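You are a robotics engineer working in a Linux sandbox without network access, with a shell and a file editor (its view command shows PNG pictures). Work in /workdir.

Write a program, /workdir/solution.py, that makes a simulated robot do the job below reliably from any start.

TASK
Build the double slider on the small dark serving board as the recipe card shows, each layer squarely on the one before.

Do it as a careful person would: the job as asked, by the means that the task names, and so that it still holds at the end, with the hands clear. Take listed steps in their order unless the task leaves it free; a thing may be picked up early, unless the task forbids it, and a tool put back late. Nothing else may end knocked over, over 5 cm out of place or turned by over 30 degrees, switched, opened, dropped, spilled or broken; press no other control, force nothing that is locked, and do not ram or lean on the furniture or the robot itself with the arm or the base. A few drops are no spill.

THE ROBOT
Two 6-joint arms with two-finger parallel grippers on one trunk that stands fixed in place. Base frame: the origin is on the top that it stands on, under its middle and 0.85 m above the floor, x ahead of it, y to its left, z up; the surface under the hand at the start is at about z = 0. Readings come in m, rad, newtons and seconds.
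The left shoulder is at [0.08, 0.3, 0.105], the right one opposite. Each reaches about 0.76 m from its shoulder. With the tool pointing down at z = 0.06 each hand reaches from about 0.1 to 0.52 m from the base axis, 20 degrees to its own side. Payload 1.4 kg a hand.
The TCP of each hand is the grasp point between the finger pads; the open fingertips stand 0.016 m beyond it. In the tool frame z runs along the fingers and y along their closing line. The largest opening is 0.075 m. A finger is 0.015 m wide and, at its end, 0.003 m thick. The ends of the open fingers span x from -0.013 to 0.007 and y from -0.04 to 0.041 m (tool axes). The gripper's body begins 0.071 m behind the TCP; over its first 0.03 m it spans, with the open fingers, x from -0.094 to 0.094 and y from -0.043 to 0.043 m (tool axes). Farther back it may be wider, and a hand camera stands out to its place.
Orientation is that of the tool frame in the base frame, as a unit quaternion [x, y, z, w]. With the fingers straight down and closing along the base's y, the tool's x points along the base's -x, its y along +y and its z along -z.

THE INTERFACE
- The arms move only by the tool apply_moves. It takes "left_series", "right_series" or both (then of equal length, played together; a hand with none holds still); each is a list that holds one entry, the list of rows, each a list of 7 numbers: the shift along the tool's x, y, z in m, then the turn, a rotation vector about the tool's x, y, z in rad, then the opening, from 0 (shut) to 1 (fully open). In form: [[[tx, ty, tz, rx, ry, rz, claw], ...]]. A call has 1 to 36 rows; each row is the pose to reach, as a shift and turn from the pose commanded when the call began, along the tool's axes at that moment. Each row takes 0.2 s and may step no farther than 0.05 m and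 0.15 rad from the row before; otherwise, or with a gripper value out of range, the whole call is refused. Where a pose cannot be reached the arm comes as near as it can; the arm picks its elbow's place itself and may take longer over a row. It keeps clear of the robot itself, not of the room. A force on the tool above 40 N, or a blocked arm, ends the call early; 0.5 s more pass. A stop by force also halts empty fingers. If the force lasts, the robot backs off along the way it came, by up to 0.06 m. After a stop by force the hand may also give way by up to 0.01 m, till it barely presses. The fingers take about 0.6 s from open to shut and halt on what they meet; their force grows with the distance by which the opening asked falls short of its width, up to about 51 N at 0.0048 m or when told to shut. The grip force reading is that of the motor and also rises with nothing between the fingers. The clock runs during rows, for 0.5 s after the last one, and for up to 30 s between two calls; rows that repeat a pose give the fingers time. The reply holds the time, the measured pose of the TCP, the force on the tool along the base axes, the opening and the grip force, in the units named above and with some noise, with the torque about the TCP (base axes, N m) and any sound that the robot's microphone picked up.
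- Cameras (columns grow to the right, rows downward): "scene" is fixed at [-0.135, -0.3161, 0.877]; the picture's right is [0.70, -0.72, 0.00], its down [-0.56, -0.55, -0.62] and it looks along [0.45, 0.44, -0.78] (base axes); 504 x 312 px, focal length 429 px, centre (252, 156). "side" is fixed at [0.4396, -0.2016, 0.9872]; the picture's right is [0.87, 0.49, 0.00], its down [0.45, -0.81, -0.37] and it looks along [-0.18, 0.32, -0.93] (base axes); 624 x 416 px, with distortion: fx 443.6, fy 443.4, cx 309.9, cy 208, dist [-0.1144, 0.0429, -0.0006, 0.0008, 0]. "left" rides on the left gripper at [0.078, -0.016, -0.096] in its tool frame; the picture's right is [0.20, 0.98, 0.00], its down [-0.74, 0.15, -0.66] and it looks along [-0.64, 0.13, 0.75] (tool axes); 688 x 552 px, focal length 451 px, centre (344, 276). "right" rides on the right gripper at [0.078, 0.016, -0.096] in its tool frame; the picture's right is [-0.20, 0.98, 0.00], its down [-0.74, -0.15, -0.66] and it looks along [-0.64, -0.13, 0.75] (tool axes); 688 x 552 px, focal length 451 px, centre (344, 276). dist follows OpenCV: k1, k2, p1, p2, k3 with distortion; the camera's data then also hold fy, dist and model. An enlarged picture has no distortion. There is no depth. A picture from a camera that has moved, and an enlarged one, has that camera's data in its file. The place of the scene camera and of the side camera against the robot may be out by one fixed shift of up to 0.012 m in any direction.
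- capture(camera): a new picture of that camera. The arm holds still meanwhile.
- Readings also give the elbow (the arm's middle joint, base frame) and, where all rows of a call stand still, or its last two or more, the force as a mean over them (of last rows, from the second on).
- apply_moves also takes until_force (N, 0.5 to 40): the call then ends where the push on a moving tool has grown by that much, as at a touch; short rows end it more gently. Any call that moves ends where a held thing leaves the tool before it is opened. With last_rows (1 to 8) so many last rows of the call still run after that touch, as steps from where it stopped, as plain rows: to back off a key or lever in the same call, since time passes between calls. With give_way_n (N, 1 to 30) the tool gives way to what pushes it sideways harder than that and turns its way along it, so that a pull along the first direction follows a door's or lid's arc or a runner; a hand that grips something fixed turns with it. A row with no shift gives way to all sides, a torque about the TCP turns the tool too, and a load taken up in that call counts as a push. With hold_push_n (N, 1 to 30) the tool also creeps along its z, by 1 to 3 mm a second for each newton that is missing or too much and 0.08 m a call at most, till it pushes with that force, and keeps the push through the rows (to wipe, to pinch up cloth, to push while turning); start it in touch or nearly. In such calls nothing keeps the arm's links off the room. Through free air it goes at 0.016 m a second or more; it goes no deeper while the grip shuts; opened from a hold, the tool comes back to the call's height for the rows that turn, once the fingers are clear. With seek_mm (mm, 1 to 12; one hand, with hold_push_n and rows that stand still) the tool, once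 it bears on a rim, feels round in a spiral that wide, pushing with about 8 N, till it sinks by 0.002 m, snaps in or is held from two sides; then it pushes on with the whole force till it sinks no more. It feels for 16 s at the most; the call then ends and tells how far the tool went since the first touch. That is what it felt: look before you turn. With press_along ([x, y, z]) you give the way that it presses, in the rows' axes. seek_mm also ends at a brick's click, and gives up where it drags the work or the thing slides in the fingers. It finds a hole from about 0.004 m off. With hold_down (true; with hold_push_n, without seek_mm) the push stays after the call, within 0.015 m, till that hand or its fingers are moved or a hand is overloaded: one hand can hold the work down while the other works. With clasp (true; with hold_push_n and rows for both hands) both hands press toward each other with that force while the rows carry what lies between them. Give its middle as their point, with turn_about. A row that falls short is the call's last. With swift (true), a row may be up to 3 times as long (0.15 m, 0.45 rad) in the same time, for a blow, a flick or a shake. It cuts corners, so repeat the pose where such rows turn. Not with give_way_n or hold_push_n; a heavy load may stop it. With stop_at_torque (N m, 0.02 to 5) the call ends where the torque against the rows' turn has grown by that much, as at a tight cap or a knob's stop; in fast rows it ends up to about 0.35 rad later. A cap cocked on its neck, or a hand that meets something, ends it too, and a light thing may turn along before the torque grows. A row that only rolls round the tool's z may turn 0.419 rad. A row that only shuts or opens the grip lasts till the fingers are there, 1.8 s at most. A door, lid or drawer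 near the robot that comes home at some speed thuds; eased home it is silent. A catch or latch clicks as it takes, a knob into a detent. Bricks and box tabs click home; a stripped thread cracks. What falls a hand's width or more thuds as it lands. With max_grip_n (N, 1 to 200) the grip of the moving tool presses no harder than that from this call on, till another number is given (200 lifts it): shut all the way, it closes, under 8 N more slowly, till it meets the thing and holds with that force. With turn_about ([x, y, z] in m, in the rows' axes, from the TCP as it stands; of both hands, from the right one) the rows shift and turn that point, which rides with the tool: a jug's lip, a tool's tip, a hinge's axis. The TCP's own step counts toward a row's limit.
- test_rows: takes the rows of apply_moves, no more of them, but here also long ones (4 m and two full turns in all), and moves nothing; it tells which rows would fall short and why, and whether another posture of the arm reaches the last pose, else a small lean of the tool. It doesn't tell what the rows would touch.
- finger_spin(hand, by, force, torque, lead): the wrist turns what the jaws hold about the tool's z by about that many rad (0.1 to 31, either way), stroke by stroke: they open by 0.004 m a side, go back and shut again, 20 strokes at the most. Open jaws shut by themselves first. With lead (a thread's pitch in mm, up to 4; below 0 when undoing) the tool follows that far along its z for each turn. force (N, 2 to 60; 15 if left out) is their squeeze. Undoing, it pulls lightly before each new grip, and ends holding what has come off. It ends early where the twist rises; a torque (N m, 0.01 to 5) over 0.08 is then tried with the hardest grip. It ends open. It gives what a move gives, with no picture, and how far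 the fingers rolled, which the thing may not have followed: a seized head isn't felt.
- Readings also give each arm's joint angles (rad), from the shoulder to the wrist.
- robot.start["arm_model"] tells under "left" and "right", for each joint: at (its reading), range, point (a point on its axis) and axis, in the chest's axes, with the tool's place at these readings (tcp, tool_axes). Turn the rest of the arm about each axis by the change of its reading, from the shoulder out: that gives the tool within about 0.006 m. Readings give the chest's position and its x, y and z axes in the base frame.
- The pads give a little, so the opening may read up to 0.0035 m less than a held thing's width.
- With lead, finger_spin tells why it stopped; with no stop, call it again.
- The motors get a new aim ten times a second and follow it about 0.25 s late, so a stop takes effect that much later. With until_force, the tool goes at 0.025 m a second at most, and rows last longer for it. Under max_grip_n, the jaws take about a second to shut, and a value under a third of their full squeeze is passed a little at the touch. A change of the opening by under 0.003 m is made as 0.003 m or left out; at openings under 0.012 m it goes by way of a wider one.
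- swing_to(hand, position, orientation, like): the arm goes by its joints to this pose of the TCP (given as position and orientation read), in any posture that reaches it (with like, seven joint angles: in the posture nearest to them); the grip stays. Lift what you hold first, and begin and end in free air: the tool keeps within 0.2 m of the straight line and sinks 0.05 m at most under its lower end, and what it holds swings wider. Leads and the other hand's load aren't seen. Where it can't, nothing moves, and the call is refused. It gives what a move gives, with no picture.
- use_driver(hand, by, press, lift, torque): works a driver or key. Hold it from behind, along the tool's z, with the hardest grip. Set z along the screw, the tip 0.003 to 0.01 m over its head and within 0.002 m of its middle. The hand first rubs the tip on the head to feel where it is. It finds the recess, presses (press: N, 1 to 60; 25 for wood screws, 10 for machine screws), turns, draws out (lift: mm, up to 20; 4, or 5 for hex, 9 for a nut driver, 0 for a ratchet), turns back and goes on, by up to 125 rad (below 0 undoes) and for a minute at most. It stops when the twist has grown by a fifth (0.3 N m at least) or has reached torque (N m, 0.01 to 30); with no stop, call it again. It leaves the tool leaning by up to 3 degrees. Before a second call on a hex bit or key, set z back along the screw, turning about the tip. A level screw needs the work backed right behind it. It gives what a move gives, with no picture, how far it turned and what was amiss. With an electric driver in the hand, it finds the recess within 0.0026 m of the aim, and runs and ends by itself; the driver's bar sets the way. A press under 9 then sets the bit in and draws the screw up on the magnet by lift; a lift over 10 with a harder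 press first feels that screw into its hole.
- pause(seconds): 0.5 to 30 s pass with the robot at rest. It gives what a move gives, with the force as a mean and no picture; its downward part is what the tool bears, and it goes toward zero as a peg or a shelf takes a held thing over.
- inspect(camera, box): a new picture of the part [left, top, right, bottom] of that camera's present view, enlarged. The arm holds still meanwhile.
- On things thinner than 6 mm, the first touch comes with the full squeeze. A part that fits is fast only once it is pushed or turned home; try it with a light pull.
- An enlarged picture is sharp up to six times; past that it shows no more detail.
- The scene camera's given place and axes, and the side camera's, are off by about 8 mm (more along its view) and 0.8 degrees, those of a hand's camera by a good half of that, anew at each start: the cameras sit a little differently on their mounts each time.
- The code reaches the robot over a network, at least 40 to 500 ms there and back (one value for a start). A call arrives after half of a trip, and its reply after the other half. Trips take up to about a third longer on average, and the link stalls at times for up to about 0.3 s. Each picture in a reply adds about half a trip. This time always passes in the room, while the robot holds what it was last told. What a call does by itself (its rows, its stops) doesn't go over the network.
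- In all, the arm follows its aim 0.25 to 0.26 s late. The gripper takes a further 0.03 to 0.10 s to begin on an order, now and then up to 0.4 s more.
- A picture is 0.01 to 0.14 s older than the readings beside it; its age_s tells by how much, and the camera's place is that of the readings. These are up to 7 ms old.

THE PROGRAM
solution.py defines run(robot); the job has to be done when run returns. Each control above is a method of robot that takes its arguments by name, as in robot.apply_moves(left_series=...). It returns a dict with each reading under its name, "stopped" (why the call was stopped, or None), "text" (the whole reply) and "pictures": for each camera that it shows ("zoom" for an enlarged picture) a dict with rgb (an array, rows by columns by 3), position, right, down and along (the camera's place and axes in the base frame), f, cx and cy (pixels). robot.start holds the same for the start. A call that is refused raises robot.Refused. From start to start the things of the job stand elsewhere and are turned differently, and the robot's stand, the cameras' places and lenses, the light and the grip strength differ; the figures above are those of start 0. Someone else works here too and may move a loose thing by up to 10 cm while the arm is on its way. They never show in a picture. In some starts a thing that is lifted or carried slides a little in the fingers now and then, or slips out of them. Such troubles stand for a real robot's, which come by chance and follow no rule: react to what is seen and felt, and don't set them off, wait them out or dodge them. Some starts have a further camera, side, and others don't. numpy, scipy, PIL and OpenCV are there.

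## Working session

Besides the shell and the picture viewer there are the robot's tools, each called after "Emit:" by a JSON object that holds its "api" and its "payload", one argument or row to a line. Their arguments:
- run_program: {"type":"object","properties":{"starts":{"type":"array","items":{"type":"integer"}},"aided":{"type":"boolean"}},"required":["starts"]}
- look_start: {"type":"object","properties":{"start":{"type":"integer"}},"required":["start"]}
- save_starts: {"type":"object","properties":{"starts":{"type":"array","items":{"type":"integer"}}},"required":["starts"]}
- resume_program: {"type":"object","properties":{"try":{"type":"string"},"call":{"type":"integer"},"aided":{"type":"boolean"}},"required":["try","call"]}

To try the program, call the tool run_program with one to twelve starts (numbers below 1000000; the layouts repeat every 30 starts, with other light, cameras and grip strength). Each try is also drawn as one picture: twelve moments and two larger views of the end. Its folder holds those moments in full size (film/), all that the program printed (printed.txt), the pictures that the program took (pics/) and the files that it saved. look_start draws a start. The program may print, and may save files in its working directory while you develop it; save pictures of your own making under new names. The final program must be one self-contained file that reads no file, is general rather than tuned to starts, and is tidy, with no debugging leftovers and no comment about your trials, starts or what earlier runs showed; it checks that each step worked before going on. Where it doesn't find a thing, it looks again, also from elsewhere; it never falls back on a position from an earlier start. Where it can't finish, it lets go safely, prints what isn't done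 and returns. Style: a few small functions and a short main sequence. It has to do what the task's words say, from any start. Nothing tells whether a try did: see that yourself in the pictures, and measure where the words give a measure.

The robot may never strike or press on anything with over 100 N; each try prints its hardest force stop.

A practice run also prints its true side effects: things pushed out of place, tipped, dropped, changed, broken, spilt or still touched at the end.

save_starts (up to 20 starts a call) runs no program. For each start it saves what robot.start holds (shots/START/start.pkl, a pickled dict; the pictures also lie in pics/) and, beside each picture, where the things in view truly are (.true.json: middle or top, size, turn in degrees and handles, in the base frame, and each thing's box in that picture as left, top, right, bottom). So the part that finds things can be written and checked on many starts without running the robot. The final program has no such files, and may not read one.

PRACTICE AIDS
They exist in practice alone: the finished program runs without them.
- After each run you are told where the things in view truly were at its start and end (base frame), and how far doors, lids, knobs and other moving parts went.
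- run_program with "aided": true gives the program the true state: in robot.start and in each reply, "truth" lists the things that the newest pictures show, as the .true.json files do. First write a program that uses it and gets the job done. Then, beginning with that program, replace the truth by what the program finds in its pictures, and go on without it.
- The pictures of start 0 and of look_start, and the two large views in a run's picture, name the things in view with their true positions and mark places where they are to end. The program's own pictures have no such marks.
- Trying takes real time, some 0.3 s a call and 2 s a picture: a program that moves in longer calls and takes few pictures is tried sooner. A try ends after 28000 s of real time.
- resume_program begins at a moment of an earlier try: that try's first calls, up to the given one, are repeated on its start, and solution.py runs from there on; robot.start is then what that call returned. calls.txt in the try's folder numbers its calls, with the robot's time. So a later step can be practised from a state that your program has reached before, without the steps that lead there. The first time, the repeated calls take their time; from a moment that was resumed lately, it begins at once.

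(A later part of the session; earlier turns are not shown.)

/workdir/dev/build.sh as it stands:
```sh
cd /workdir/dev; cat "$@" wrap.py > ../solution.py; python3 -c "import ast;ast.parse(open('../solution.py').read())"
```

```bash
cd /workdir/dev; cat p3_see.py
```

```text
# ---------------------------------------------------------------- pictures

# the side view of a finger in the tool's axes; y counts outward from its inner face
FINGER = np.array([(-.0432, 0, -.035), (-.0263, 0, -.01), (-.0065, 0, .016), (.0055, 0, .016),
                   (.0055, .0028, .016), (.006, .0058, -.004), (.0072, .0094, -.02), (.007, .0184, -.04)])
FINGER_ROOT = np.array([(.012, 0, -.065), (.012, .04, -.06), (-.05, 0, -.06)])
GRIPPER_ROW = 455
CAMERA_MOUNT = {"left": ((.0783, -.0164, -.0967), (-.5999, -.4882, 1.3035)),
                "right": ((.0782, .0162, -.0961), (-.515, -.6331, 1.6895))}
CELL = .002
TABLE = np.stack(np.meshgrid(np.arange(-.06, .68, CELL), np.arange(-.6, .6, CELL), indexing="ij"), -1)


def ramp(value, low, high):
    return np.clip((value - low) / (high - low), 0, 1)


def smooth(image, sigma):
    return cv2.GaussianBlur(image, (0, 0), sigma)


def sample(image, pixels, border=cv2.BORDER_REPLICATE):
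    pixels = np.clip(pixels, -1e4, 1e4).astype(np.float32)
    return cv2.remap(image, pixels[..., 0], pixels[..., 1], cv2.INTER_LINEAR, borderMode=border)


def blank_out(mask, pixels, margin):
    hull = cv2.convexHull(np.clip(pixels, -1e4, 1e4).astype(np.int32))
    cv2.fillConvexPoly(mask, hull, 0)
    cv2.polylines(mask, [hull], True, 0, 2 * margin)


def given_camera(picture):
    axes = np.transpose([picture[key] for key in ("right", "down", "along")])
    return np.array(picture["position"]), Rotation.from_matrix(axes).as_matrix()


class View:
    """A picture with its camera. Hue and chroma come from channel ratios, which shade hardly changes."""

    def __init__(self, picture, hand=None):
        self.rgb, self.hand, self.given = smooth(picture["rgb"].astype(np.float32), .8), hand, given_camera(picture)
        self.focal = np.array([picture["f"], picture.get("fy", picture["f"])])
        self.centre = np.array([picture["cx"], picture["cy"]]) - .5
        self.distortion, self.reach = picture.get("dist"), .46 if hand else 3
        log = np.log(self.rgb + 8)
        red, yellow = log[..., 0] - log[..., 1], log[..., 1] - log[..., 2]
        self.hue, self.chroma, self.light = np.degrees(np.arctan2(yellow, red)), np.hypot(red, yellow), log.mean(-1)
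        self.free = np.pad(np.ones(np.subtract(self.light.shape, 8), np.uint8), 4)
        self.off_board, self.maps = np.ones_like(self.free), {}

    def camera(self, mean=None):
        if not self.hand:
            return self.given
        (tcp, axes), (offset, turned) = self.hand.arm.tool(mean), self.hand.mount
        return tcp + axes @ offset, axes @ turned

    def project(self, points, camera):
        local = (points - camera[0]) @ camera[1]
        ray = local[..., :2] / np.maximum(local[..., 2:], 1e-3)
        if self.distortion is not None:
            square = np.minimum(np.square(ray).sum(-1, keepdims=True), 1.5)
            ray = ray * (1 + self.distortion[0] * square + self.distortion[1] * square ** 2)
        return ray * self.focal + self.centre

    def speckle(self):
        xx, yy, xy = (cv2.Sobel(smooth(np.log(self.rgb.mean(-1) + 20), 3), -1, *order)
                      for order in ((2, 0), (0, 2), (1, 1)))
        return ramp(smooth(np.abs(np.abs(xx + yy) / 2 - np.hypot((xx - yy) / 2, xy)), 4), .0014, .0028)

    def likeness(self, name):
        """How much each pixel looks like the thing. On the board only its speckle tells a patty."""
        if name not in self.maps:
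            if name == "tray":
                self.maps[name] = .9 * self.light - self.chroma
            elif name == "speckle":
                self.maps[name] = self.speckle()
            else:
                (first, last), (low, high) = KINDS[name].hue, KINDS[name].chroma
                self.maps[name] = ramp(np.minimum(self.hue - first, last - self.hue), -5, 5) \
                    * ramp(self.chroma, .6 * low, 1.4 * low) * ramp(self.chroma, 1.15 * high, .85 * high)
        if name == "patty" and not self.off_board.all():
            return self.maps[name] * np.maximum(self.off_board, self.likeness("speckle"))
        return self.maps[name]


class HandCamera:
    """A hand camera. It learns where it sits from the outlines of the fingers in its first pictures."""

    def __init__(self, arm):
        self.arm, self.finger_views = arm, []
        offset, turned = CAMERA_MOUNT[arm.side]
        self.nominal = self.mount = np.array(offset), Rotation.from_rotvec(turned).as_matrix()
        self.last_place, axes, _ = arm.chain(arm.joints)
        position, given_axes = given_camera(arm.robot.start["pictures"][arm.side])
        self.tool_in_camera = (self.last_place - position) @ given_axes, given_axes.T @ axes

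    def capture(self, empty):
        arm = self.arm
        view = View(arm.robot.capture(camera=arm.side)["pictures"][arm.side], self)
        place = view.given[0] + view.given[1] @ self.tool_in_camera[0]
        arm.joints = arm.solve(place, view.given[1] @ self.tool_in_camera[1], arm.joints)
        share = min(1, .3 + np.linalg.norm(place - self.last_place) / .15)
        arm.blur(.004 * share, .0012 * share)
        self.last_place = place
        if empty and len(self.finger_views) < 5:
            self.finger_views.append((view, arm.width))
            before, self.mount = self.mount, self.find_mount()
            arm.blur(0, np.linalg.norm(self.mount[0] - before[0]))
        finger = np.vstack([FINGER, FINGER_ROOT]) + [0, arm.width / 2, 0]
        for side in (1, -1):
            blank_out(view.free, view.project(finger * [1, side, 1], self.mount), 6)
        view.free[GRIPPER_ROW:] = 0
        return view

    def find_mount(self):
        offset, turned = self.nominal
        along = np.tile(np.diff(FINGER, axis=0), (6, 1))
        edge = np.tile(FINGER[:-1], (6, 1)) + along * np.linspace(.1, .9, 6).repeat(len(FINGER) - 1)[:, None]
        for span, count, blur in ((.013, 27, 2.), (.0015, 13, 1.), (.0003, 7, .8)):
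            steps = np.linspace(-span, span, count)
            trials, score = offset + np.stack(np.meshgrid(steps, steps, steps), -1).reshape(-1, 1, 3), 0
            for (view, width), side in product(self.finger_views, ([1, 1, 1], [1, -1, 1])):
                image = smooth(np.sqrt(view.rgb + 4), blur)
                points, ahead = ((p + [0, width / 2, 0]) * side for p in (edge, edge + .01 * along))
                normal = (view.project(ahead, self.nominal) - view.project(points, self.nominal))[:, ::-1]
                normal *= [blur, -blur] / np.linalg.norm(normal, axis=1)[:, None]
                pixels = view.project(points, (trials, turned))
                contrast = np.abs(sample(image, pixels + normal) - sample(image, pixels - normal)).mean(-1)
                score = score + np.tanh(contrast / .7).sum(1)
            offset = trials[np.argmax(score), 0]
        return offset, turned


def silhouette(view, thing, camera):
    """Evenly spaced points of the thing's outline in the view: own axes, pixels and outward normals."""
    origin, axes = thing.frame()
    points = SURFACE[thing.name]
    pixels = view.project(origin + points @ axes.T, camera)
    hull = cv2.convexHull(pixels.astype(np.float32), returnPoints=False)[:, 0]
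    hull = np.r_[hull, hull[0]]
    length = np.r_[0, np.cumsum(np.linalg.norm(np.diff(pixels[hull], axis=0), axis=1))]
    stops = np.linspace(0, length[-1], int(np.clip(length[-1] / 7, 24, 160)), endpoint=False)
    points = thing.deformed(np.stack([np.interp(stops, length, points[hull, k]) for k in range(3)], 1))
    pixels = view.project(origin + points @ axes.T, camera)
    tangent = np.roll(pixels, -1, 0) - np.roll(pixels, 1, 0)
    return points, pixels, tangent[:, ::-1] * [1, -1] / (np.linalg.norm(tangent, axis=1)[:, None] + 1e-9)


def in_front(view, thing, camera):
    origin, axes = thing.frame()
    depth = (origin + SURFACE[thing.name] @ axes.T - camera[0]) @ camera[1][:, 2]
    return depth.min() > .02 and np.linalg.norm(origin - camera[0]) < view.reach


def find_edges(view, name, pixels, normals, reach):
    """Searches along each normal for the place where the thing's colour ends."""
    steps = np.arange(-reach - 4, reach + 5)
    lines = pixels[:, None] + normals[:, None] * steps[:, None]
    rgb, like = sample(view.rgb, lines), sample(view.likeness(name), lines)
    if name == "heel":
        like = np.minimum(1, like + sample(view.likeness("crown"), lines))
    drop = np.clip((like[:, :-8] + like[:, 1:-7] - like[:, 7:-1] - like[:, 8:]) / 2, 0, 1)
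    slope = np.linalg.norm(rgb[:, 2:] - rgb[:, :-2], axis=-1)
    rows, best = np.arange(len(rgb)), np.argmax(drop * np.sqrt(slope[:, 3:-3]), axis=1)
    before, peak, after = (slope[rows, best + k] for k in (2, 3, 4))
    fine = np.clip(.5 * (before - after) / np.minimum(before - 2 * peak + after, -1e-6), -1, 1)
    return drop[rows, best] > .3, steps[best + 4] + fine


Trace = namedtuple("Trace", "thing points pixels normals noise shown")
# the share of the visible outline that has an edge, and the share of the outline that is visible
Support = namedtuple("Support", "fit cover", defaults=(0, 0))


def trace(view, things, wanted, reach):
    """The edges found around the visible part of each wanted thing's outline."""
    camera, free, traces = view.camera(), view.free.copy(), []
    for thing in sorted(things, key=lambda t: (not t.squeezed_to, -t.top)):
        if not in_front(view, thing, camera):
            continue
        points, pixels, normals = silhouette(view, thing, camera)
        shown = sample(free, pixels[None], cv2.BORDER_CONSTANT)[0] > 0
        blank_out(free, pixels, 6)
        if thing in wanted and shown.sum() >= 8:
            found, gap = find_edges(view, thing.name, pixels[shown], normals[shown], reach)
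            edges = pixels[shown] + normals[shown] * gap[:, None]
            rough = max(KINDS[thing.name].rough, .0012 if thing.squeezed_to else 0)
            noise = max(1., rough * view.focal[0] / np.linalg.norm(thing.position - camera[0]))
            traces.append(Trace(thing, points[shown][found], edges[found], normals[shown][found], noise, shown))
    return traces


def misfits(view, traces, mean):
    camera, gaps = view.camera(mean), []
    for t in traces:
        origin, axes = t.thing.frame(mean)
        gaps.append(((view.project(origin + t.points @ axes.T, camera) - t.pixels) * t.normals).sum(1))
    return gaps


def align(view, belief, things, wanted):
    """Fits the arm's errors and the wanted things' places to the picture; gives each thing's Support."""
    prior, weight = belief.mean.copy(), np.linalg.inv(belief.cov)
    for reach in (36, 24, 14, 9, 7):
        traces = trace(view, things, wanted, reach)
        if not traces:
            belief.mean = prior
            return {}
        owners = {view.hand.arm} | {owner for t in traces for owner in (t.thing, t.thing.carrier) if owner}
        noise = np.concatenate([np.full(len(t.points), t.noise) for t in traces])
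        gaps = np.concatenate(misfits(view, traces, belief.mean))
        jacobian, step = np.zeros((len(gaps), len(prior))), np.zeros(len(prior))
        for k in np.concatenate([np.r_[owner.slot] for owner in owners]):
            nudged = belief.mean + 1e-6 * (np.arange(len(prior)) == k)
            jacobian[:, k] = (np.concatenate(misfits(view, traces, nudged)) - gaps) / 1e-6
        for scale in (reach / 2, reach / 4, reach / 7):
            trust = 1 / (1 + np.square((gaps + jacobian @ step) / np.maximum(scale, noise))) / np.square(2.5 * noise)
            hessian = weight + jacobian.T @ (jacobian * trust[:, None])
            step = -np.linalg.solve(hessian, weight @ (belief.mean - prior) + jacobian.T @ (trust * gaps))
        belief.mean = belief.mean + step
    belief.cov = np.linalg.inv(hessian)
    return {t.thing: Support((np.abs(gaps) < 1.2 + 1.5 * t.noise).sum() / t.shown.sum(), t.shown.mean())
            for t, gaps in zip(traces, misfits(view, traces, belief.mean))}


Candidate = namedtuple("Candidate", "score name position yaw")


def candidates(view, name, height, free):
    """Places at that height where the picture, seen from above, has the thing's colour in its shape."""
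    camera, rise = view.camera(), HEIGHT[name] * (.5 if name == "crown" else .8)
    near = np.abs(TABLE - camera[0][:2]) < view.reach
    plane = TABLE[near[:, 0, 0]][:, near[0, :, 1]]
    plane = np.dstack([plane, np.full(plane.shape[:2], height + rise)])
    pixels = view.project(plane, camera)
    valid = sample(free.astype(np.float32), pixels, cv2.BORDER_CONSTANT)
    valid *= np.linalg.norm(plane - camera[0], axis=-1) < view.reach
    like = sample(smooth(view.likeness(name), 1), pixels) * valid
    span = int(np.hypot(*HALF[name][:2]) / CELL) + 8
    cells = np.stack(np.meshgrid(*[np.arange(-span, span + 1) * CELL] * 2, [0], indexing="ij"), -1)[:, :, 0]
    found = []
    for yaw in np.radians(np.arange(0, {"tray": 180, "board": 90, "cheddar": 90}.get(name, 1), 9)):
        distance, means, cover = distance_outside(name, cells @ turn(yaw)), [], 1
        for band in ((distance > -.03) & (distance < -.001), (distance > .003) & (distance < .012)):
            seen, total = (cv2.filter2D(image, -1, band / band.sum(), borderType=0) for image in (valid, like))
            means, cover = means + [total / (seen + .01)], np.minimum(cover, seen)
        score = (means[0] - means[1]) * ramp(cover, .1, .7)
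        peaks = np.argwhere((score > .35) & (score == cv2.dilate(score, np.ones((21, 21)))))
        found += [Candidate(score[i, j], name, plane[i, j] - [0, 0, rise], yaw) for i, j in peaks]
    return found


def distinct(found, spacing):
    """The best candidates, without those that repeat a better one."""
    kept = []
    for new in sorted(found, key=lambda c: -c.score):
        if not any(np.linalg.norm(new.position - old.position) < spacing
                   and (new.name != "tray" or np.cos(2 * (new.yaw - old.yaw)) > -.7) for old in kept):
            kept.append(new)
    return kept
```

```bash
cd /workdir/dev; cat p4_job.py; cat wrap.py; cat b.sh; cat sh.py
```

```text
# ---------------------------------------------------------------- the scene

class Scene:
    """All that is known about the things, kept up to date by looking."""

    def __init__(self, robot):
        self.robot, self.belief = robot, Belief()
        self.arms = [Arm(robot, side, self.belief) for side in ("left", "right")]
        self.cameras = {arm: HandCamera(arm) for arm in self.arms}
        self.board = Thing(self.belief, "board")
        self.foods = [Thing(self.belief, name) for name in RECIPE]
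        self.trays = [Thing(self.belief, "tray") for _ in range(2)]
        self.stack, self.handled, self.busy, self.taken_at = [], set(), None, None

    def known(self):
        return [t for t in [self.board] + self.foods + self.trays
                if not (t.lost or t.carrier is self.board and self.board.lost)]

    def held(self):
        return next((food for food in self.known() if food.squeezed_to), None)

    def stack_top(self):
        return (self.stack[-1] if self.stack else self.board).top

    def stack_axis(self):
        return (self.stack[0] if self.stack else self.board).position[:2]

    def travel_height(self):
        return max([.05] + [food.top + .022 for food in self.foods if food.carrier is self.board])

    def floor_at(self, point):
        if not self.board.lost and self.board.outside(point) < 0:
            return HEIGHT["board"]
        return TRAY_FLOOR if any(tray.lost or tray.outside(point) < 0 for tray in self.trays) else 0

    def look(self, arm):
        """Takes a picture, follows the known things in it and searches it for the lost ones."""
        view = self.cameras[arm].capture(empty=not self.held())
        for thing in set(self.known()) - set(self.stack):
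            self.belief.loosen(thing.slot, (.002, .0003, .001, .02) if thing.squeezed_to else (.0003, .0003, 0, .003))
        before = self.belief.state()
        support = self.follow(view, self.known())
        first = dict(support)
        gone = [t for t, s in support.items() if s.fit < .4 and s.cover > .35 and t not in self.stack
                and np.linalg.norm(t.position - view.camera()[0]) < .3]
        if self.held() in gone and fills_its_outline(view, self.held()):
            gone.remove(self.held())
        if gone:
            self.belief.restore(before)
            for thing in gone:
                thing.lost = True
            support = self.follow(view, self.known())
        for group in ([self.board], self.foods, self.trays):
            support.update(self.search(view, group))
        debug(self, view, support, {t: first[t] for t in gone})
        return support

    def follow(self, view, wanted):
        view.off_board[:] = 1
        if not self.board.lost and in_front(view, self.board, view.camera()):
            blank_out(view.off_board, silhouette(view, self.board, view.camera())[1], 3)
        return align(view, self.belief, self.known(), [t for t in wanted if t not in self.stack[:-1]])

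    def sightings(self, view, name):
        """Where in the view a thing of that name may be, apart from the things already known."""
        free, camera = view.free.copy(), view.camera()
        for thing in self.known():
            if thing.name != "tray" and (thing is not self.board or name == "tray") and in_front(view, thing, camera):
                blank_out(free, silhouette(view, thing, camera)[1], 2)
        if name in ("tray", "board"):
            free[view.chroma > .7] = 0
            return distinct(candidates(view, name, 0, free), .05)[:4]
        found = candidates(view, name, TRAY_RIBS if name in ON_RIBS else TRAY_FLOOR, free)
        if self.stack and not self.board.lost and not self.held() and any(f.name == name for f in self.handled):
            found += [c for c in candidates(view, name, self.stack_top(), view.free)
                      if np.linalg.norm(c.position[:2] - self.stack_axis()) < .03]
        return distinct(found, .03)[:4]

    def search(self, view, group):
        """Tries the sightings of lost things, best first, and keeps those whose outline fits."""
        support = {}
        found = [c for name in {t.name for t in group if t.lost} for c in self.sightings(view, name)]
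        for sighting in sorted(found, key=lambda c: -c.score):
            lost = [t for t in group if t.lost and t.name == sighting.name]
            if not lost or any(not t.lost and np.linalg.norm(t.position - sighting.position) < .03
                               and t not in self.stack for t in group):
                continue
            thing = min(lost, key=lambda t: np.linalg.norm(t.position - sighting.position) if t.ever_seen else .12)
            before, carrier, outcomes = self.belief.state(), thing.carrier, []
            for yaw in sighting.yaw + np.pi / 2 * np.arange(2 if thing.name == "tray" else 1):
                self.suppose(view, thing, sighting.position, yaw)
                outcomes.append((self.follow(view, [thing]).get(thing, Support()), self.belief.state()))
                self.belief.restore(before)
            best, state = max(outcomes, key=lambda outcome: outcome[0].fit)
            note("    try", thing.name, sighting.score, sighting.position * 1e3, *["%.2f/%.2f" % o[0] for o in outcomes])
            if best.fit > .68 and best.cover > .45:
                self.belief.restore(state)
                support[thing], thing.ever_seen = best, True
            else:
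                thing.lost, thing.carrier = True, carrier
        return support

    def suppose(self, view, thing, position, yaw):
        """Puts the thing where it was sighted, resting on whatever is there."""
        height, carrier = 0, None
        if thing is self.board:
            yaw = thing.yaw + wrap(4 * (yaw - thing.yaw)) / 4
        elif thing.name != "tray":
            height = max(self.floor_at(position), position[2] * (position[2] > HEIGHT["board"]))
            height = TRAY_RIBS if height == TRAY_FLOOR and thing.name in ON_RIBS else height
            carrier = self.board if height >= HEIGHT["board"] else None
        ray = position - view.camera()[0]
        doubt = .004 if thing in self.handled else .0004 * (thing.name in RECIPE) + .0001
        thing.put(position + ray * (height - position[2]) / ray[2], yaw, (.03, .03, doubt, .3), carrier)

    def hints(self, name):
        """Where the fixed cameras see something like the thing."""
        found = []
        for camera in sorted({"scene", "side"} & set(self.robot.start["pictures"])):
            found += self.sightings(View(self.robot.capture(camera=camera)["pictures"][camera]), name)
        return [c.position for c in distinct(found, .08)[:3]]

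    def use(self, arm):
        """Only one arm is out at a time; the other waits beside its base."""
        if self.busy not in (None, arm):
            self.withdraw(self.busy)
        if arm and self.busy is not arm and not self.cameras[arm].finger_views:
            self.withdraw(arm, 0)
        self.busy = arm

    def withdraw(self, arm, outward=.2):
        bearing = outward * np.sign(arm.pivots[0, 1])
        rest = Pose(np.r_[arm.pivots[0, :2] + .21 * turn(bearing)[:2, 0], .11], bearing, 0)
        self.travel(arm, rest)

    def travel(self, arm, pose):
        """Up over everything, then across."""
        high, now = self.travel_height(), arm.pose
        way = [shifted(now, height=high)] * int(now.tip[2] < high - .004)
        return arm.move(*way, pose, stride=.018 if self.held() else .028)

    def survey(self, spot):
        """Looks at a spot from close to the nearest arm's base, where nothing can be in the way."""
        arm = self.busy if self.held() else min(self.arms, key=lambda a: np.linalg.norm(a.pivots[0] - spot))
        bearing, distance = arm.bearing(spot), np.linalg.norm((spot - arm.pivots[0])[:2])
        lean = np.clip(np.arctan2(distance - .12, .21) - .45, 0, .55)
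        for radius in np.arange(.19, .28, .015):
            pose = Pose(np.r_[arm.pivots[0, :2] + radius * turn(bearing)[:2, 0], .11 + .06 * lean], bearing, lean)
            if arm.reaches(pose):
                self.use(arm)
                self.travel(arm, pose)
                self.look(arm)
                return

    def spots(self, thing):
        if thing.ever_seen:
            yield thing.position
        yield from self.hints(thing.name)
        if not self.held():
            self.use(None)
            yield from self.hints(thing.name)
        for arm, distance, bearing in product(self.arms, (.25, .42), (.1, -.4, -.9, -1.3)):
            yield arm.pivots[0] + distance * turn(bearing * np.sign(arm.pivots[0, 1]))[:, 0]

    def locate(self, *alike):
        """Looks around until one of these things is found, and gives it."""
        spots = self.spots(alike[0])
        while all(thing.lost for thing in alike):
            spot = next(spots, None)
            if spot is None:
                raise GiveUp("I cannot find the " + alike[0].name)
            note("survey", alike[0].name, spot * 1e3)
            self.survey(spot)
        return next(thing for thing in alike if not thing.lost)


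def fills_its_outline(view, thing):
    pixels = silhouette(view, thing, view.camera())[1]
    inside = pixels.mean(0) + np.array([.3, .55, .8])[:, None, None] * (pixels - pixels.mean(0))
    fill = sample(view.likeness(thing.name), inside)[sample(view.free, inside) > 0].mean()
    note("    fill", fill)
    return fill > .6


# ---------------------------------------------------------------- picking and placing

def approach_opening(food):
    return min(FULL_OPENING, 2 * HALF[food.name][0] + (.011 if food.name in ON_RIBS else .015))


def finger_room(scene, food, pose):
    """How far the open fingertips stay from other things and from the trays' rims."""
    across = approach_opening(food) / 2 + .004
    corners = pose.tip + np.array(list(product((-.007, .007), (-across, across), [0]))) @ turn(pose.yaw).T
    return min([.009] + [np.abs(t.outside(corners) + .003).min() if t.name == "tray" else t.outside(corners).min()
                         for t in scene.known() if t is not food and (t.name == "tray" or t.top > pose.tip[2])])


def clears_stack(scene, pose):
    hand = pose.tip + (HAND - FINGERTIP) @ tool_axes(pose.yaw, pose.lean).T
    return not np.any((np.linalg.norm(hand[:, :2] - scene.stack_axis(), axis=1) < .06)
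                      & (hand[:, 2] < scene.stack_top() + .008))


def grip_poses(scene, arm, food, lean):
    """Ways to take the food, best first. What lies on ribs is gripped across them."""
    position, bearing = food.position, arm.bearing(food.position)
    on_stack = food.carrier is scene.board and position[2] > scene.stack_top() - .005
    floor = scene.stack_top() if on_stack else scene.floor_at(position)
    height = max(position[2] + KINDS[food.name].tips, floor + (-.001 if food.name in LIMP else .0015))
    tray = next((t for t in scene.trays if not t.lost and t.outside(position) < 0), None)
    if food.name in ON_RIBS and tray:
        yaws = tray.yaw + np.array([1, -1]) * np.pi / 2
    else:
        yaws = bearing + np.radians(np.arange(-80, 81, 8))
    if food.name == "cheddar":
        yaws = np.unique(np.round(yaws + wrap(4 * (food.yaw - yaws)) / 4, 4))
    poses = [Pose(np.r_[position[:2], height + .006 * np.sin(lean)], yaw, lean) for yaw in yaws]
    return sorted(poses, key=lambda p: abs(wrap(p.yaw - bearing)) - 150 * finger_room(scene, food, p))


def plan(scene, food):
    """The arm and the most upright grip with which both the food and the stack are in reach."""
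    high = scene.travel_height()
    arms = sorted(scene.arms, key=lambda a: np.linalg.norm(a.pivots[0] - food.position))
    for leans, arm in product((np.arange(0, .46, .05), np.arange(.5, .76, .05)), arms):
        for lean in leans:
            over = Pose(np.r_[scene.stack_axis(), high], arm.bearing(scene.board.position), lean)
            if arm.reaches(over) and arm.reaches(shifted(over, -.015)):
                for pose in grip_poses(scene, arm, food, lean)[:8]:
                    if arm.reaches(pose) and arm.reaches(shifted(pose, height=high)) and clears_stack(scene, pose):
                        return arm, pose
    raise GiveUp("no arm reaches both the %s and the board" % food.name)


def standing_back(arm, pose, back, height):
    views = [shifted(pose, share * back, height) for share in (1, .6, .3, 0)]
    return next((view for view in views if arm.reaches(view)), views[-1])


def approach(scene, arm, aim, needed, back, hover):
    """Closes in on the pose aim() with a look at each stage. False if something moved or went missing."""
    for stage, slack in enumerate((.02, .006, .003)):
        goal = aim()
        if stage == 0:
            scene.travel(arm, standing_back(arm, goal, back, max(scene.travel_height(), .06)))
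        else:
            arm.settle(shifted(goal, height=goal.tip[2] + hover * (stage == 1)), stride=.012 / stage)
        support = scene.look(arm)
        if any(t.lost or t not in support for t in needed) or np.linalg.norm(aim().tip - goal.tip) > slack:
            note("approach broken", stage)
            return False
    note("arrived", (arm.pose.tip - aim().tip) * 1e3)
    return np.linalg.norm(arm.pose.tip - aim().tip) < .005


def pick(scene, food):
    """Takes the food up. Gives the lean of the grip, or None if the food is not in the hand."""
    arm, pose = plan(scene, food)
    note("plan", food.name, arm.side, pose.lean, wrap(pose.yaw - arm.bearing(pose.tip)))
    scene.use(arm)
    arm.fingers(approach_opening(food))

    def aim():
        return min(grip_poses(scene, arm, food, pose.lean), key=lambda p: abs(wrap(p.yaw - pose.yaw)))

    if not approach(scene, arm, aim, [food], .035, food.top + .012 - pose.tip[2]):
        return None
    scene.taken_at = arm.pose
    arm.fingers(KINDS[food.name].grip)
    now = arm.pose
    arm.level, across = arm.tool()[1].T @ turn(now.yaw), turn(now.yaw)[:, 1]
    centred = food.position - across * (across @ (food.position - now.tip))
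    food.put(centred, now.yaw, (.002, .0005, .001, .03), arm, arm.width)
    scene.handled.add(food)
    arm.move(shifted(now, height=max(scene.travel_height(), now.tip[2] + .025)), stride=.008)
    scene.look(arm)
    note("held", scene.belief.mean[food.slot] * 1e3, arm.width)
    return pose.lean if scene.held() else None


def place(scene, food, lean):
    """Lowers the held food to just above the stack's axis and lets go."""
    arm = scene.busy

    def aim():
        yaw, held = arm.bearing(scene.board.position), scene.belief.mean[food.slot][:3]
        tip = np.r_[scene.stack_axis(), scene.stack_top() + .002] - turn(yaw) @ held
        tip[2] = max(tip[2], scene.stack_top() + .002 + .006 * np.sin(lean))
        poses = [Pose(tip + [0, 0, .03 * more], yaw, lean + more) for more in np.arange(0, .36, .05)]
        return next((p for p in poses if arm.reaches(shifted(p, height=p.tip[2] + .012))), poses[-1])

    for _ in range(5):
        scene.locate(scene.board)
        if scene.held() and approach(scene, arm, aim, [food, scene.board], .055, .012):
            break
        if not scene.held():
            return
    else:
        raise GiveUp("I cannot bring the %s over the board" % food.name)
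    note("release", scene.belief.mean[food.slot] * 1e3, arm.width)
    food.put(np.r_[food.position[:2], scene.stack_top()], food.yaw, (.003, .003, .001, .1), scene.board)
    arm.fingers(FULL_OPENING)
    above = shifted(arm.pose, height=food.top + .01)
    arm.move(above, standing_back(arm, above, .04, food.top + .02), stride=.01)
    scene.look(arm)
    note("placed", scene.belief.mean[food.slot] * 1e3)


def sits_squarely(scene, food):
    return not food.lost and food.carrier is scene.board and abs(food.position[2] - scene.stack_top()) < .006 \
        and np.linalg.norm(food.position[:2] - scene.stack_axis()) < (.007 if scene.stack else .02)


def add_layer(scene, name):
    spare = [food for food in scene.foods if food.name == name and food not in scene.stack]
    for _ in range(8):
        food = scene.locate(*([f for f in spare if f in scene.handled] or spare))
        scene.locate(scene.board)
        if sits_squarely(scene, food):
            scene.stack.append(food)
            return
        lean = pick(scene, food)
        if lean is not None:
            place(scene, food, lean)
    raise GiveUp("the %s will not sit squarely on the stack" % name)


def let_go(scene):
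    """Lays down whatever is still held where it was taken, and clears the hands."""
    if scene.held():
        scene.travel(scene.busy, shifted(scene.taken_at, height=scene.travel_height()))
        scene.busy.move(shifted(scene.taken_at, height=scene.taken_at.tip[2] + .002), stride=.008)
        scene.busy.fingers(approach_opening(scene.held()))
    scene.use(None)


def run(robot):
    scene = Scene(robot)
    try:
        for name in RECIPE:
            add_layer(scene, name)
    except (GiveUp, robot.Refused) as reason:
        print("Not done: %s. Still to be stacked: %s." % (reason, ", ".join(RECIPE[len(scene.stack):])))
    let_go(scene)


# ======== development wrapper
import pickle, traceback, os, re
LOG, NOTES, FRAMES = [], [], []
np.set_printoptions(precision=1, suppress=True, linewidth=200)
def note(*a):
    NOTES.append('%d ' % len(LOG) + ' '.join('%.4g' % x if isinstance(x, float) else str(x) for x in a))
def debug(world, view, support, gone={}):
    view.arm = view.hand.arm
    note('  look', view.arm.side[0], *['%s %.2f/%.2f' % (t.name[:3], *s) for t, s in support.items()], *['GONE-%s %.2f/%.2f' % (t.name, *s) for t, s in gone.items()])
    cam = view.camera(); im = (255 * (np.clip(view.rgb[:, :, ::-1], 0, 255) / 255) ** .7).astype(np.uint8).copy()
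    for t in world.known():
        o, a = t.frame()
        if ((o + SURFACE[t.name] @ a.T - cam[0]) @ cam[1][:, 2]).min() < .02: continue
        px = silhouette(view, t, cam)[1]
        col = (128, 128, 128) if t not in support else (255, 255, 0) if support[t][0] > .5 else (255, 0, 255)
        cv2.polylines(im, [(np.clip(px, -2e3, 2e3) * 16).astype(np.int32)], True, col, 1, cv2.LINE_AA, 4)
    cv2.putText(im, '%d %s' % (len(LOG), view.arm.side), (5, 540), 0, 1, (0, 255, 255), 2)
    os.makedirs(OUT + 'dbg', exist_ok=True); cv2.imwrite(OUT + 'dbg/%03d.jpg' % len(LOG), im[:, :], [1, 85])
    FRAMES.append((len(LOG), view.arm.side, view.arm.tool(), [(t.name, t.position, t.yaw, type(t.carrier).__name__) for t in world.known()]))
OUT = ''
class Rec:
    def __init__(s, r): s.r = r; s.start = r.start; s.Refused = r.Refused; s.first = r.start
    def __getattr__(s, n):
        def f(**k):
            rep = getattr(s.r, n)(**k); LOG.append((n, k, rep))
            if n == 'apply_moves':
                for l in rep['text'].split('\n'):
                    if not re.match(r'(time_s|left_|right_|chest|stops so far|(left|right) joints allow)', l): note('SAYS', l[:170])
            return rep
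        return f
_run = run
def run(robot):
    try: _run(Rec(robot))
    except Exception: note(traceback.format_exc()); print(traceback.format_exc()[-600:])
    finally:
        open(OUT + 'notes.txt', 'w').write('\n'.join(NOTES) + '\n')
        if not OUT: pickle.dump((robot.start, LOG, FRAMES), open('log.pkl', 'wb'))
sh /workdir/dev/build.sh p1_shapes.py p2_arm.py p3_see.py p4_job.py
import sys
from u import *
d=sorted(glob.glob(f'/workdir/runs/{sys.argv[1]}*'))[-1]
lo,hi=[int(a) for a in sys.argv[2].split(':')]
f=[x for x in sorted(glob.glob(d+'/dbg/*.jpg')) if lo<=int(x[-7:-4])<=hi]
cols=int(sys.argv[3]) if len(sys.argv)>3 else 4; W=int(sys.argv[4]) if len(sys.argv)>4 else 1600
ims=[]
for x in f:
    im=cv2.imread(x)[:400]; cv2.putText(im,x[-7:-4],(5,390),0,1,(0,255,255),2); ims.append(im)
w=W//cols; montage(ims,'/workdir/dev/m.png',cols,(w,int(w*400/688)))
```

```bash
cd /workdir; cat runs/010_start0/notes.txt | cut -c1-200; ls runs/010_start0 runs/010_start0/film
```

```text
2 survey heel [ 268. -106.    4.]
5     try board 0.45069712 [222.   8.   0.] 1.00/0.47
5     try patty 0.9842996 [ 268. -192.    4.] 1.00/1.00
5     try patty 0.97902817 [ 356. -194.    4.] 0.96/0.78
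5     try heel 0.79762596 [ 276. -112.    4.] 0.90/1.00
5     try crown 0.793944 [ 358. -120.    4.] 0.94/1.00
5     try tray 0.8193883 [ 320. -154.    0.] 0.98/0.87 0.64/0.73
5     try tray 0.7048831 [ 378. -152.    0.] 0.04/0.35 0.46/0.28
5     try tray 0.57762814 [ 394. -158.    0.] 0.59/0.38 0.39/0.49
5   look r boa 1.00/0.47 pat 1.00/1.00 pat 0.96/0.78 hee 0.90/1.00 cro 0.94/1.00 tra 0.98/0.87
5 plan heel right 0 0
8     try tray 0.50552875 [ 378. -156.    0.] 0.00/0.16 0.25/0.12
8     try tray 0.5051365 [ 372. -148.    0.] 0.09/0.29 0.18/0.14
8   look r cro 1.00/0.60 boa 0.88/0.16 hee 0.98/1.00 pat 1.00/0.58 pat 0.97/1.00 tra 0.96/0.72
10   look r cro 1.00/0.42 boa 0.78/0.14 hee 0.93/1.00 pat 0.95/0.67 pat 1.00/0.58 tra 0.91/0.36
12   look r cro 0.95/0.35 boa 0.67/0.09 hee 0.95/1.00 pat 0.96/0.39 pat 1.00/0.49 tra 0.68/0.31
12 arrived [ 0.4 -0.4 -0.4]
16   look r hee 0.88/0.71 boa 0.86/0.23 pat 0.98/1.00 pat 1.00/0.65 tra 0.94/0.30
16 held [-1.2  0.1 -2.8  0.7] 0.0491
18     try cheddar 0.7037206 [306. 174.  12.] 1.00/0.52
18   look r hee 0.92/0.72 boa 1.00/0.70 tra 0.84/0.16 che 1.00/0.52
20   look r hee 1.00/0.71 boa 0.98/0.53 che 0.95/0.54
23   look r hee 1.00/0.72 boa 0.99/0.51 che 1.00/0.35
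23 arrived [-0.3  1.2  1.5]
23 release [-3.5  0.5 -0.6 -5.2] 0.0491
26     try tray 0.3709261 [332. 212.   0.] 1.00/0.30 1.00/0.31
26     try tray 0.3598793 [326. 222.   0.] 1.00/0.31 1.00/0.30
26   look r hee 0.98/1.00 boa 0.99/0.76 che 1.00/0.53 tra 0.75/0.10
26 placed [  -0.     3.    20.3 1415.6]
28 survey lettuce [400. 240.  12.]
32     try cheddar 0.98576236 [394. 176.  12.] 1.00/1.00
32     try lettuce 0.9776242 [400. 254.  12.] 1.00/1.00
32     try tomato 0.95760167 [312. 260.  12.] 0.89/0.73
32     try tray 0.5138444 [374. 208.   0.] 0.43/0.60 1.00/0.55
32   look l che 1.00/0.54 che 1.00/1.00 let 1.00/1.00 tom 0.89/0.73 tra 1.00/0.55
32 plan lettuce left 0 0.07237
35   look l tom 1.00/0.44 che 1.00/0.28 che 1.00/0.63 let 1.00/1.00 tra 1.00/0.38
37   look l che 1.00/0.67 let 1.00/1.00 tra 1.00/0.15
39   look l tom 1.00/0.11 che 1.00/0.39 let 1.00/1.00 tra 1.00/0.10
39 arrived [-1.3  0.4  0.2]
42   look l let 0.94/0.71 che 1.00/1.00 tra 0.97/0.18
42 held [ 1.1 -0.   8.2  0.6] 0.053
44   look l let 0.85/0.73 boa 0.92/0.61 che 0.57/0.18 tra 1.00/0.20 tra 0.96/0.16
47   look l let 0.85/0.71 hee 0.86/0.46 cro 0.73/0.32 boa 0.97/0.48 tra 0.94/0.15
50   look l let 0.87/0.72 hee 0.94/0.41 cro 0.67/0.26 boa 0.99/0.55 tra 1.00/0.19
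50 arrived [ 0.1  1.2 -0.3]
50 release [-1.5 -0.5 10.4  0.1] 0.053
53   look l let 1.00/1.00 hee 1.00/0.27 cro 0.93/0.47 boa 0.95/0.81 pat 0.78/0.32 tra 0.92/0.35 tra 1.00/0.07
53 placed [   3.5    2.2   36.  -819.5]
53 plan tomato left 0 0.08461
56   look l tom 0.87/1.00 che 1.00/0.70 tra 0.80/0.78
59   look l tom 0.79/1.00 che 1.00/0.74 tra 0.85/0.44
61   look l tom 0.85/1.00 che 1.00/0.47 tra 0.74/0.39
61 arrived [ 1.   1.9 -0.4]
65   look l tom 0.98/0.71 che 1.00/1.00 che 1.00/0.30 tra 0.97/0.47
65 held [-1.5  0.1  2.5 -0. ] 0.0507
67   look l tom 1.00/0.71 let 1.00/0.40 boa 0.89/0.68 che 0.50/0.12 tra 1.00/0.22 tra 0.96/0.14
69   look l tom 1.00/0.71 let 1.00/0.51 cro 1.00/0.35 boa 1.00/0.58 tra 1.00/0.19
71   look l tom 0.91/0.71 let 1.00/0.45 cro 1.00/0.26 boa 0.97/0.62 tra 1.00/0.18
71 arrived [-0.6  0.9 -0.6]
71 release [-1.4  0.2  2.6 -0.2] 0.0507
74   look l tom 0.93/1.00 let 1.00/0.41 cro 0.81/0.53 boa 0.97/0.81 pat 0.90/0.36 tra 1.00/0.35 tra 1.00/0.09
74 placed [  -0.     4.    38.4 -814. ]
74 plan patty right 0 0.2793
78   look r cro 1.00/1.00 pat 1.00/1.00 pat 1.00/0.70 tra 0.97/0.67
80   look r cro 0.82/1.00 pat 1.00/1.00 pat 1.00/0.44 tra 0.93/0.59
82   look r cro 0.82/0.57 pat 1.00/1.00 pat 1.00/0.37 tra 0.92/0.41
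82 arrived [0.2 0.6 0.1]
85   look r pat 0.94/0.78 cro 0.97/0.80 boa 0.89/0.17 pat 1.00/0.22 tra 0.95/0.71
85 held [-2.9  0.2 -2.1  1. ] 0.0503
87   look r pat 0.84/0.78 tom 0.96/0.43 boa 0.99/0.66 che 0.86/0.67 tra 0.96/0.15 tra 0.92/0.27
89   look r pat 0.94/0.78 tom 0.34/0.45 boa 1.00/0.41 che 1.00/1.00 tra 0.81/0.23
91   look r pat 0.89/0.78 tom 0.04/0.35 boa 1.00/0.46 che 0.94/0.92 tra 0.96/0.23
91 arrived [-1.   0.2  1.3]
91 release [-3.4  0.5 -0.7  6.3] 0.0503
94   look r pat 0.80/1.00 tom 0.26/0.35 boa 1.00/0.69 che 0.97/1.00 che 0.90/0.33 tra 0.94/0.10 tra 0.95/0.38
94 placed [  -0.2    5.8   47.1 1428.9]
94 plan cheddar left 0 0.374
98   look l boa 0.87/0.09 che 1.00/1.00 che 1.00/1.00 tra 0.82/0.67
100   look l che 1.00/1.00 che 1.00/1.00 tra 0.81/0.53
102   look l che 1.00/0.96 che 1.00/1.00 tra 0.75/0.39
102 arrived [ 0.  -0.9  1. ]
105   look l che 0.51/0.69 tra 0.96/0.61
105 held [-2.6  0.   5.2  0.7] 0.0457
107   look l che 0.46/0.70 pat 0.23/0.24 cro 0.86/0.50 boa 0.92/0.62 tra 1.00/0.20 tra 0.94/0.21
109   look l che 0.59/0.70 pat 0.97/0.43 cro 1.00/0.59 boa 1.00/0.47 pat 1.00/0.50 tra 0.73/0.10
111   look l che 0.61/0.70 pat 1.00/0.33 cro 0.93/0.42 boa 1.00/0.48 pat 1.00/0.33 tra 0.84/0.16
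111 arrived [-0.8  0.6  1.2]
111 release [-4.9 -0.2  5.2  4.2] 0.0457
114   look l che 1.00/1.00 pat 1.00/0.29 cro 0.82/0.76 boa 0.98/0.69 pat 1.00/0.33 tra 1.00/0.41 tra 0.96/0.14
114 placed [   2.7    1.3   59.8 -842.5]
114 plan patty right 0 0.4189
118   look r cro 1.00/0.38 pat 1.00/1.00 tra 1.00/0.42
120   look r cro 0.62/0.26 pat 1.00/1.00 tra 0.85/0.26
122   look r cro 0.33/0.26 pat 1.00/1.00 tra 0.85/0.25
122 arrived [0.2 0.6 1. ]
125   look r pat 1.00/0.78 cro 0.93/0.54 tra 1.00/0.26
125 held [-1.   0.1 -2.2 -0.8] 0.0503
127   look r pat 0.97/0.79 che 1.00/0.44 boa 1.00/0.62 tra 0.96/0.17 tra 0.96/0.29
129   look r pat 0.98/0.77 che 0.96/0.61 boa 1.00/0.40 tra 0.96/0.25
133   look r pat 0.95/0.77 che 0.98/0.57 boa 1.00/0.41 tra 1.00/0.23
133 arrived [ 0.6  1.5 -0.2]
133 release [-1.3  0.6 -0.8 -3. ] 0.0503
136   look r pat 0.86/1.00 che 0.97/0.59 boa 1.00/0.68 che 1.00/0.63 tra 1.00/0.11 tra 0.95/0.44
136 placed [   0.9    6.8   61.8 1418.2]
136 plan cheddar left 0.05 0.3592
140   look l che 1.00/1.00 tra 1.00/0.41
142   look l che 1.00/1.00 tra 1.00/0.21
145   look l che 1.00/1.00 tra 1.00/0.16
145 arrived [-0.9  0.8  0.7]
148   look l che 1.00/0.69 tra 1.00/0.31
148 held [-0.9  0.1  5.1  3.8] 0.0461
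150   look l che 0.78/0.68 cro 0.93/1.00 boa 0.91/0.59 tra 1.00/0.31 tra 0.95/0.24
152   look l che 0.86/0.68 pat 0.63/0.37 cro 0.95/0.67 boa 1.00/0.47 tra 1.00/0.22
155   look l che 0.78/0.68 pat 0.62/0.33 cro 0.89/0.61 boa 1.00/0.47 tra 1.00/0.12
155 arrived [-0.7  0.8 -1.1]
155 release [ -3.3  -0.    7.4 -12.8] 0.0461
158   look l che 0.96/1.00 pat 0.69/0.28 cro 0.89/1.00 boa 0.98/0.64 tra 1.00/0.62 tra 0.95/0.14
158 placed [   1.7    2.9   74.7 -840.4]
158 plan crown right 0 0.2793
162   look r cro 0.90/1.00 boa 0.84/0.16 tra 1.00/0.44
164   look r cro 0.90/1.00 tra 0.97/0.19
166   look r cro 0.67/1.00
166 arrived [-0.2 -0.1  1.1]
170   look r cro 0.65/0.77 boa 0.67/0.06 tra 1.00/0.23
170 held [-0.8  0.2 -2.9 -1.4] 0.0473
172   look r cro 0.71/0.76 che 0.92/0.41 boa 1.00/0.60 tra 1.00/0.19 tra 1.00/0.22
174   look r cro 0.59/0.76 che 0.36/0.61 boa 1.00/0.38 tra 0.90/0.20
176   look r cro 0.48/0.79 che 0.26/0.43 boa 1.00/0.41 tra 0.83/0.22
176 arrived [-1.5 -2.1 -0.9]
176 release [-3.1  0.8 -2.6 -7. ] 0.0473
179     try crown 0.6686313 [206.   30.   76.5] 0.33/1.00
179     try crown 0.41940352 [242. 108.   4.] 0.59/0.49
179   look r che 0.33/1.00 boa 0.98/0.71 tra 1.00/0.16 tra 0.97/0.62 GONE-crown 0.35/1.00
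179 placed [  -0.5    1.3   76.6 1410.4]
179 survey crown [205.5  30.5  76.5]
182     try crown 0.6960913 [210.   30.   76.5] 0.83/1.00
182   look l che 0.57/1.00 boa 0.97/0.75 tra 0.96/0.28 cro 0.83/1.00
runs/010_start0:
calls.txt
dbg
film
film.png
log.pkl
notes.txt
pics
printed.txt
solution.py

runs/010_start0/film:
00_0s.png
01_11s.png
02_37s.png
03_52s.png
04_74s.png
05_93s.png
06_120s.png
07_144s.png
08_181s.png
09_220s.png
10_276s.png
11_319s.png
```

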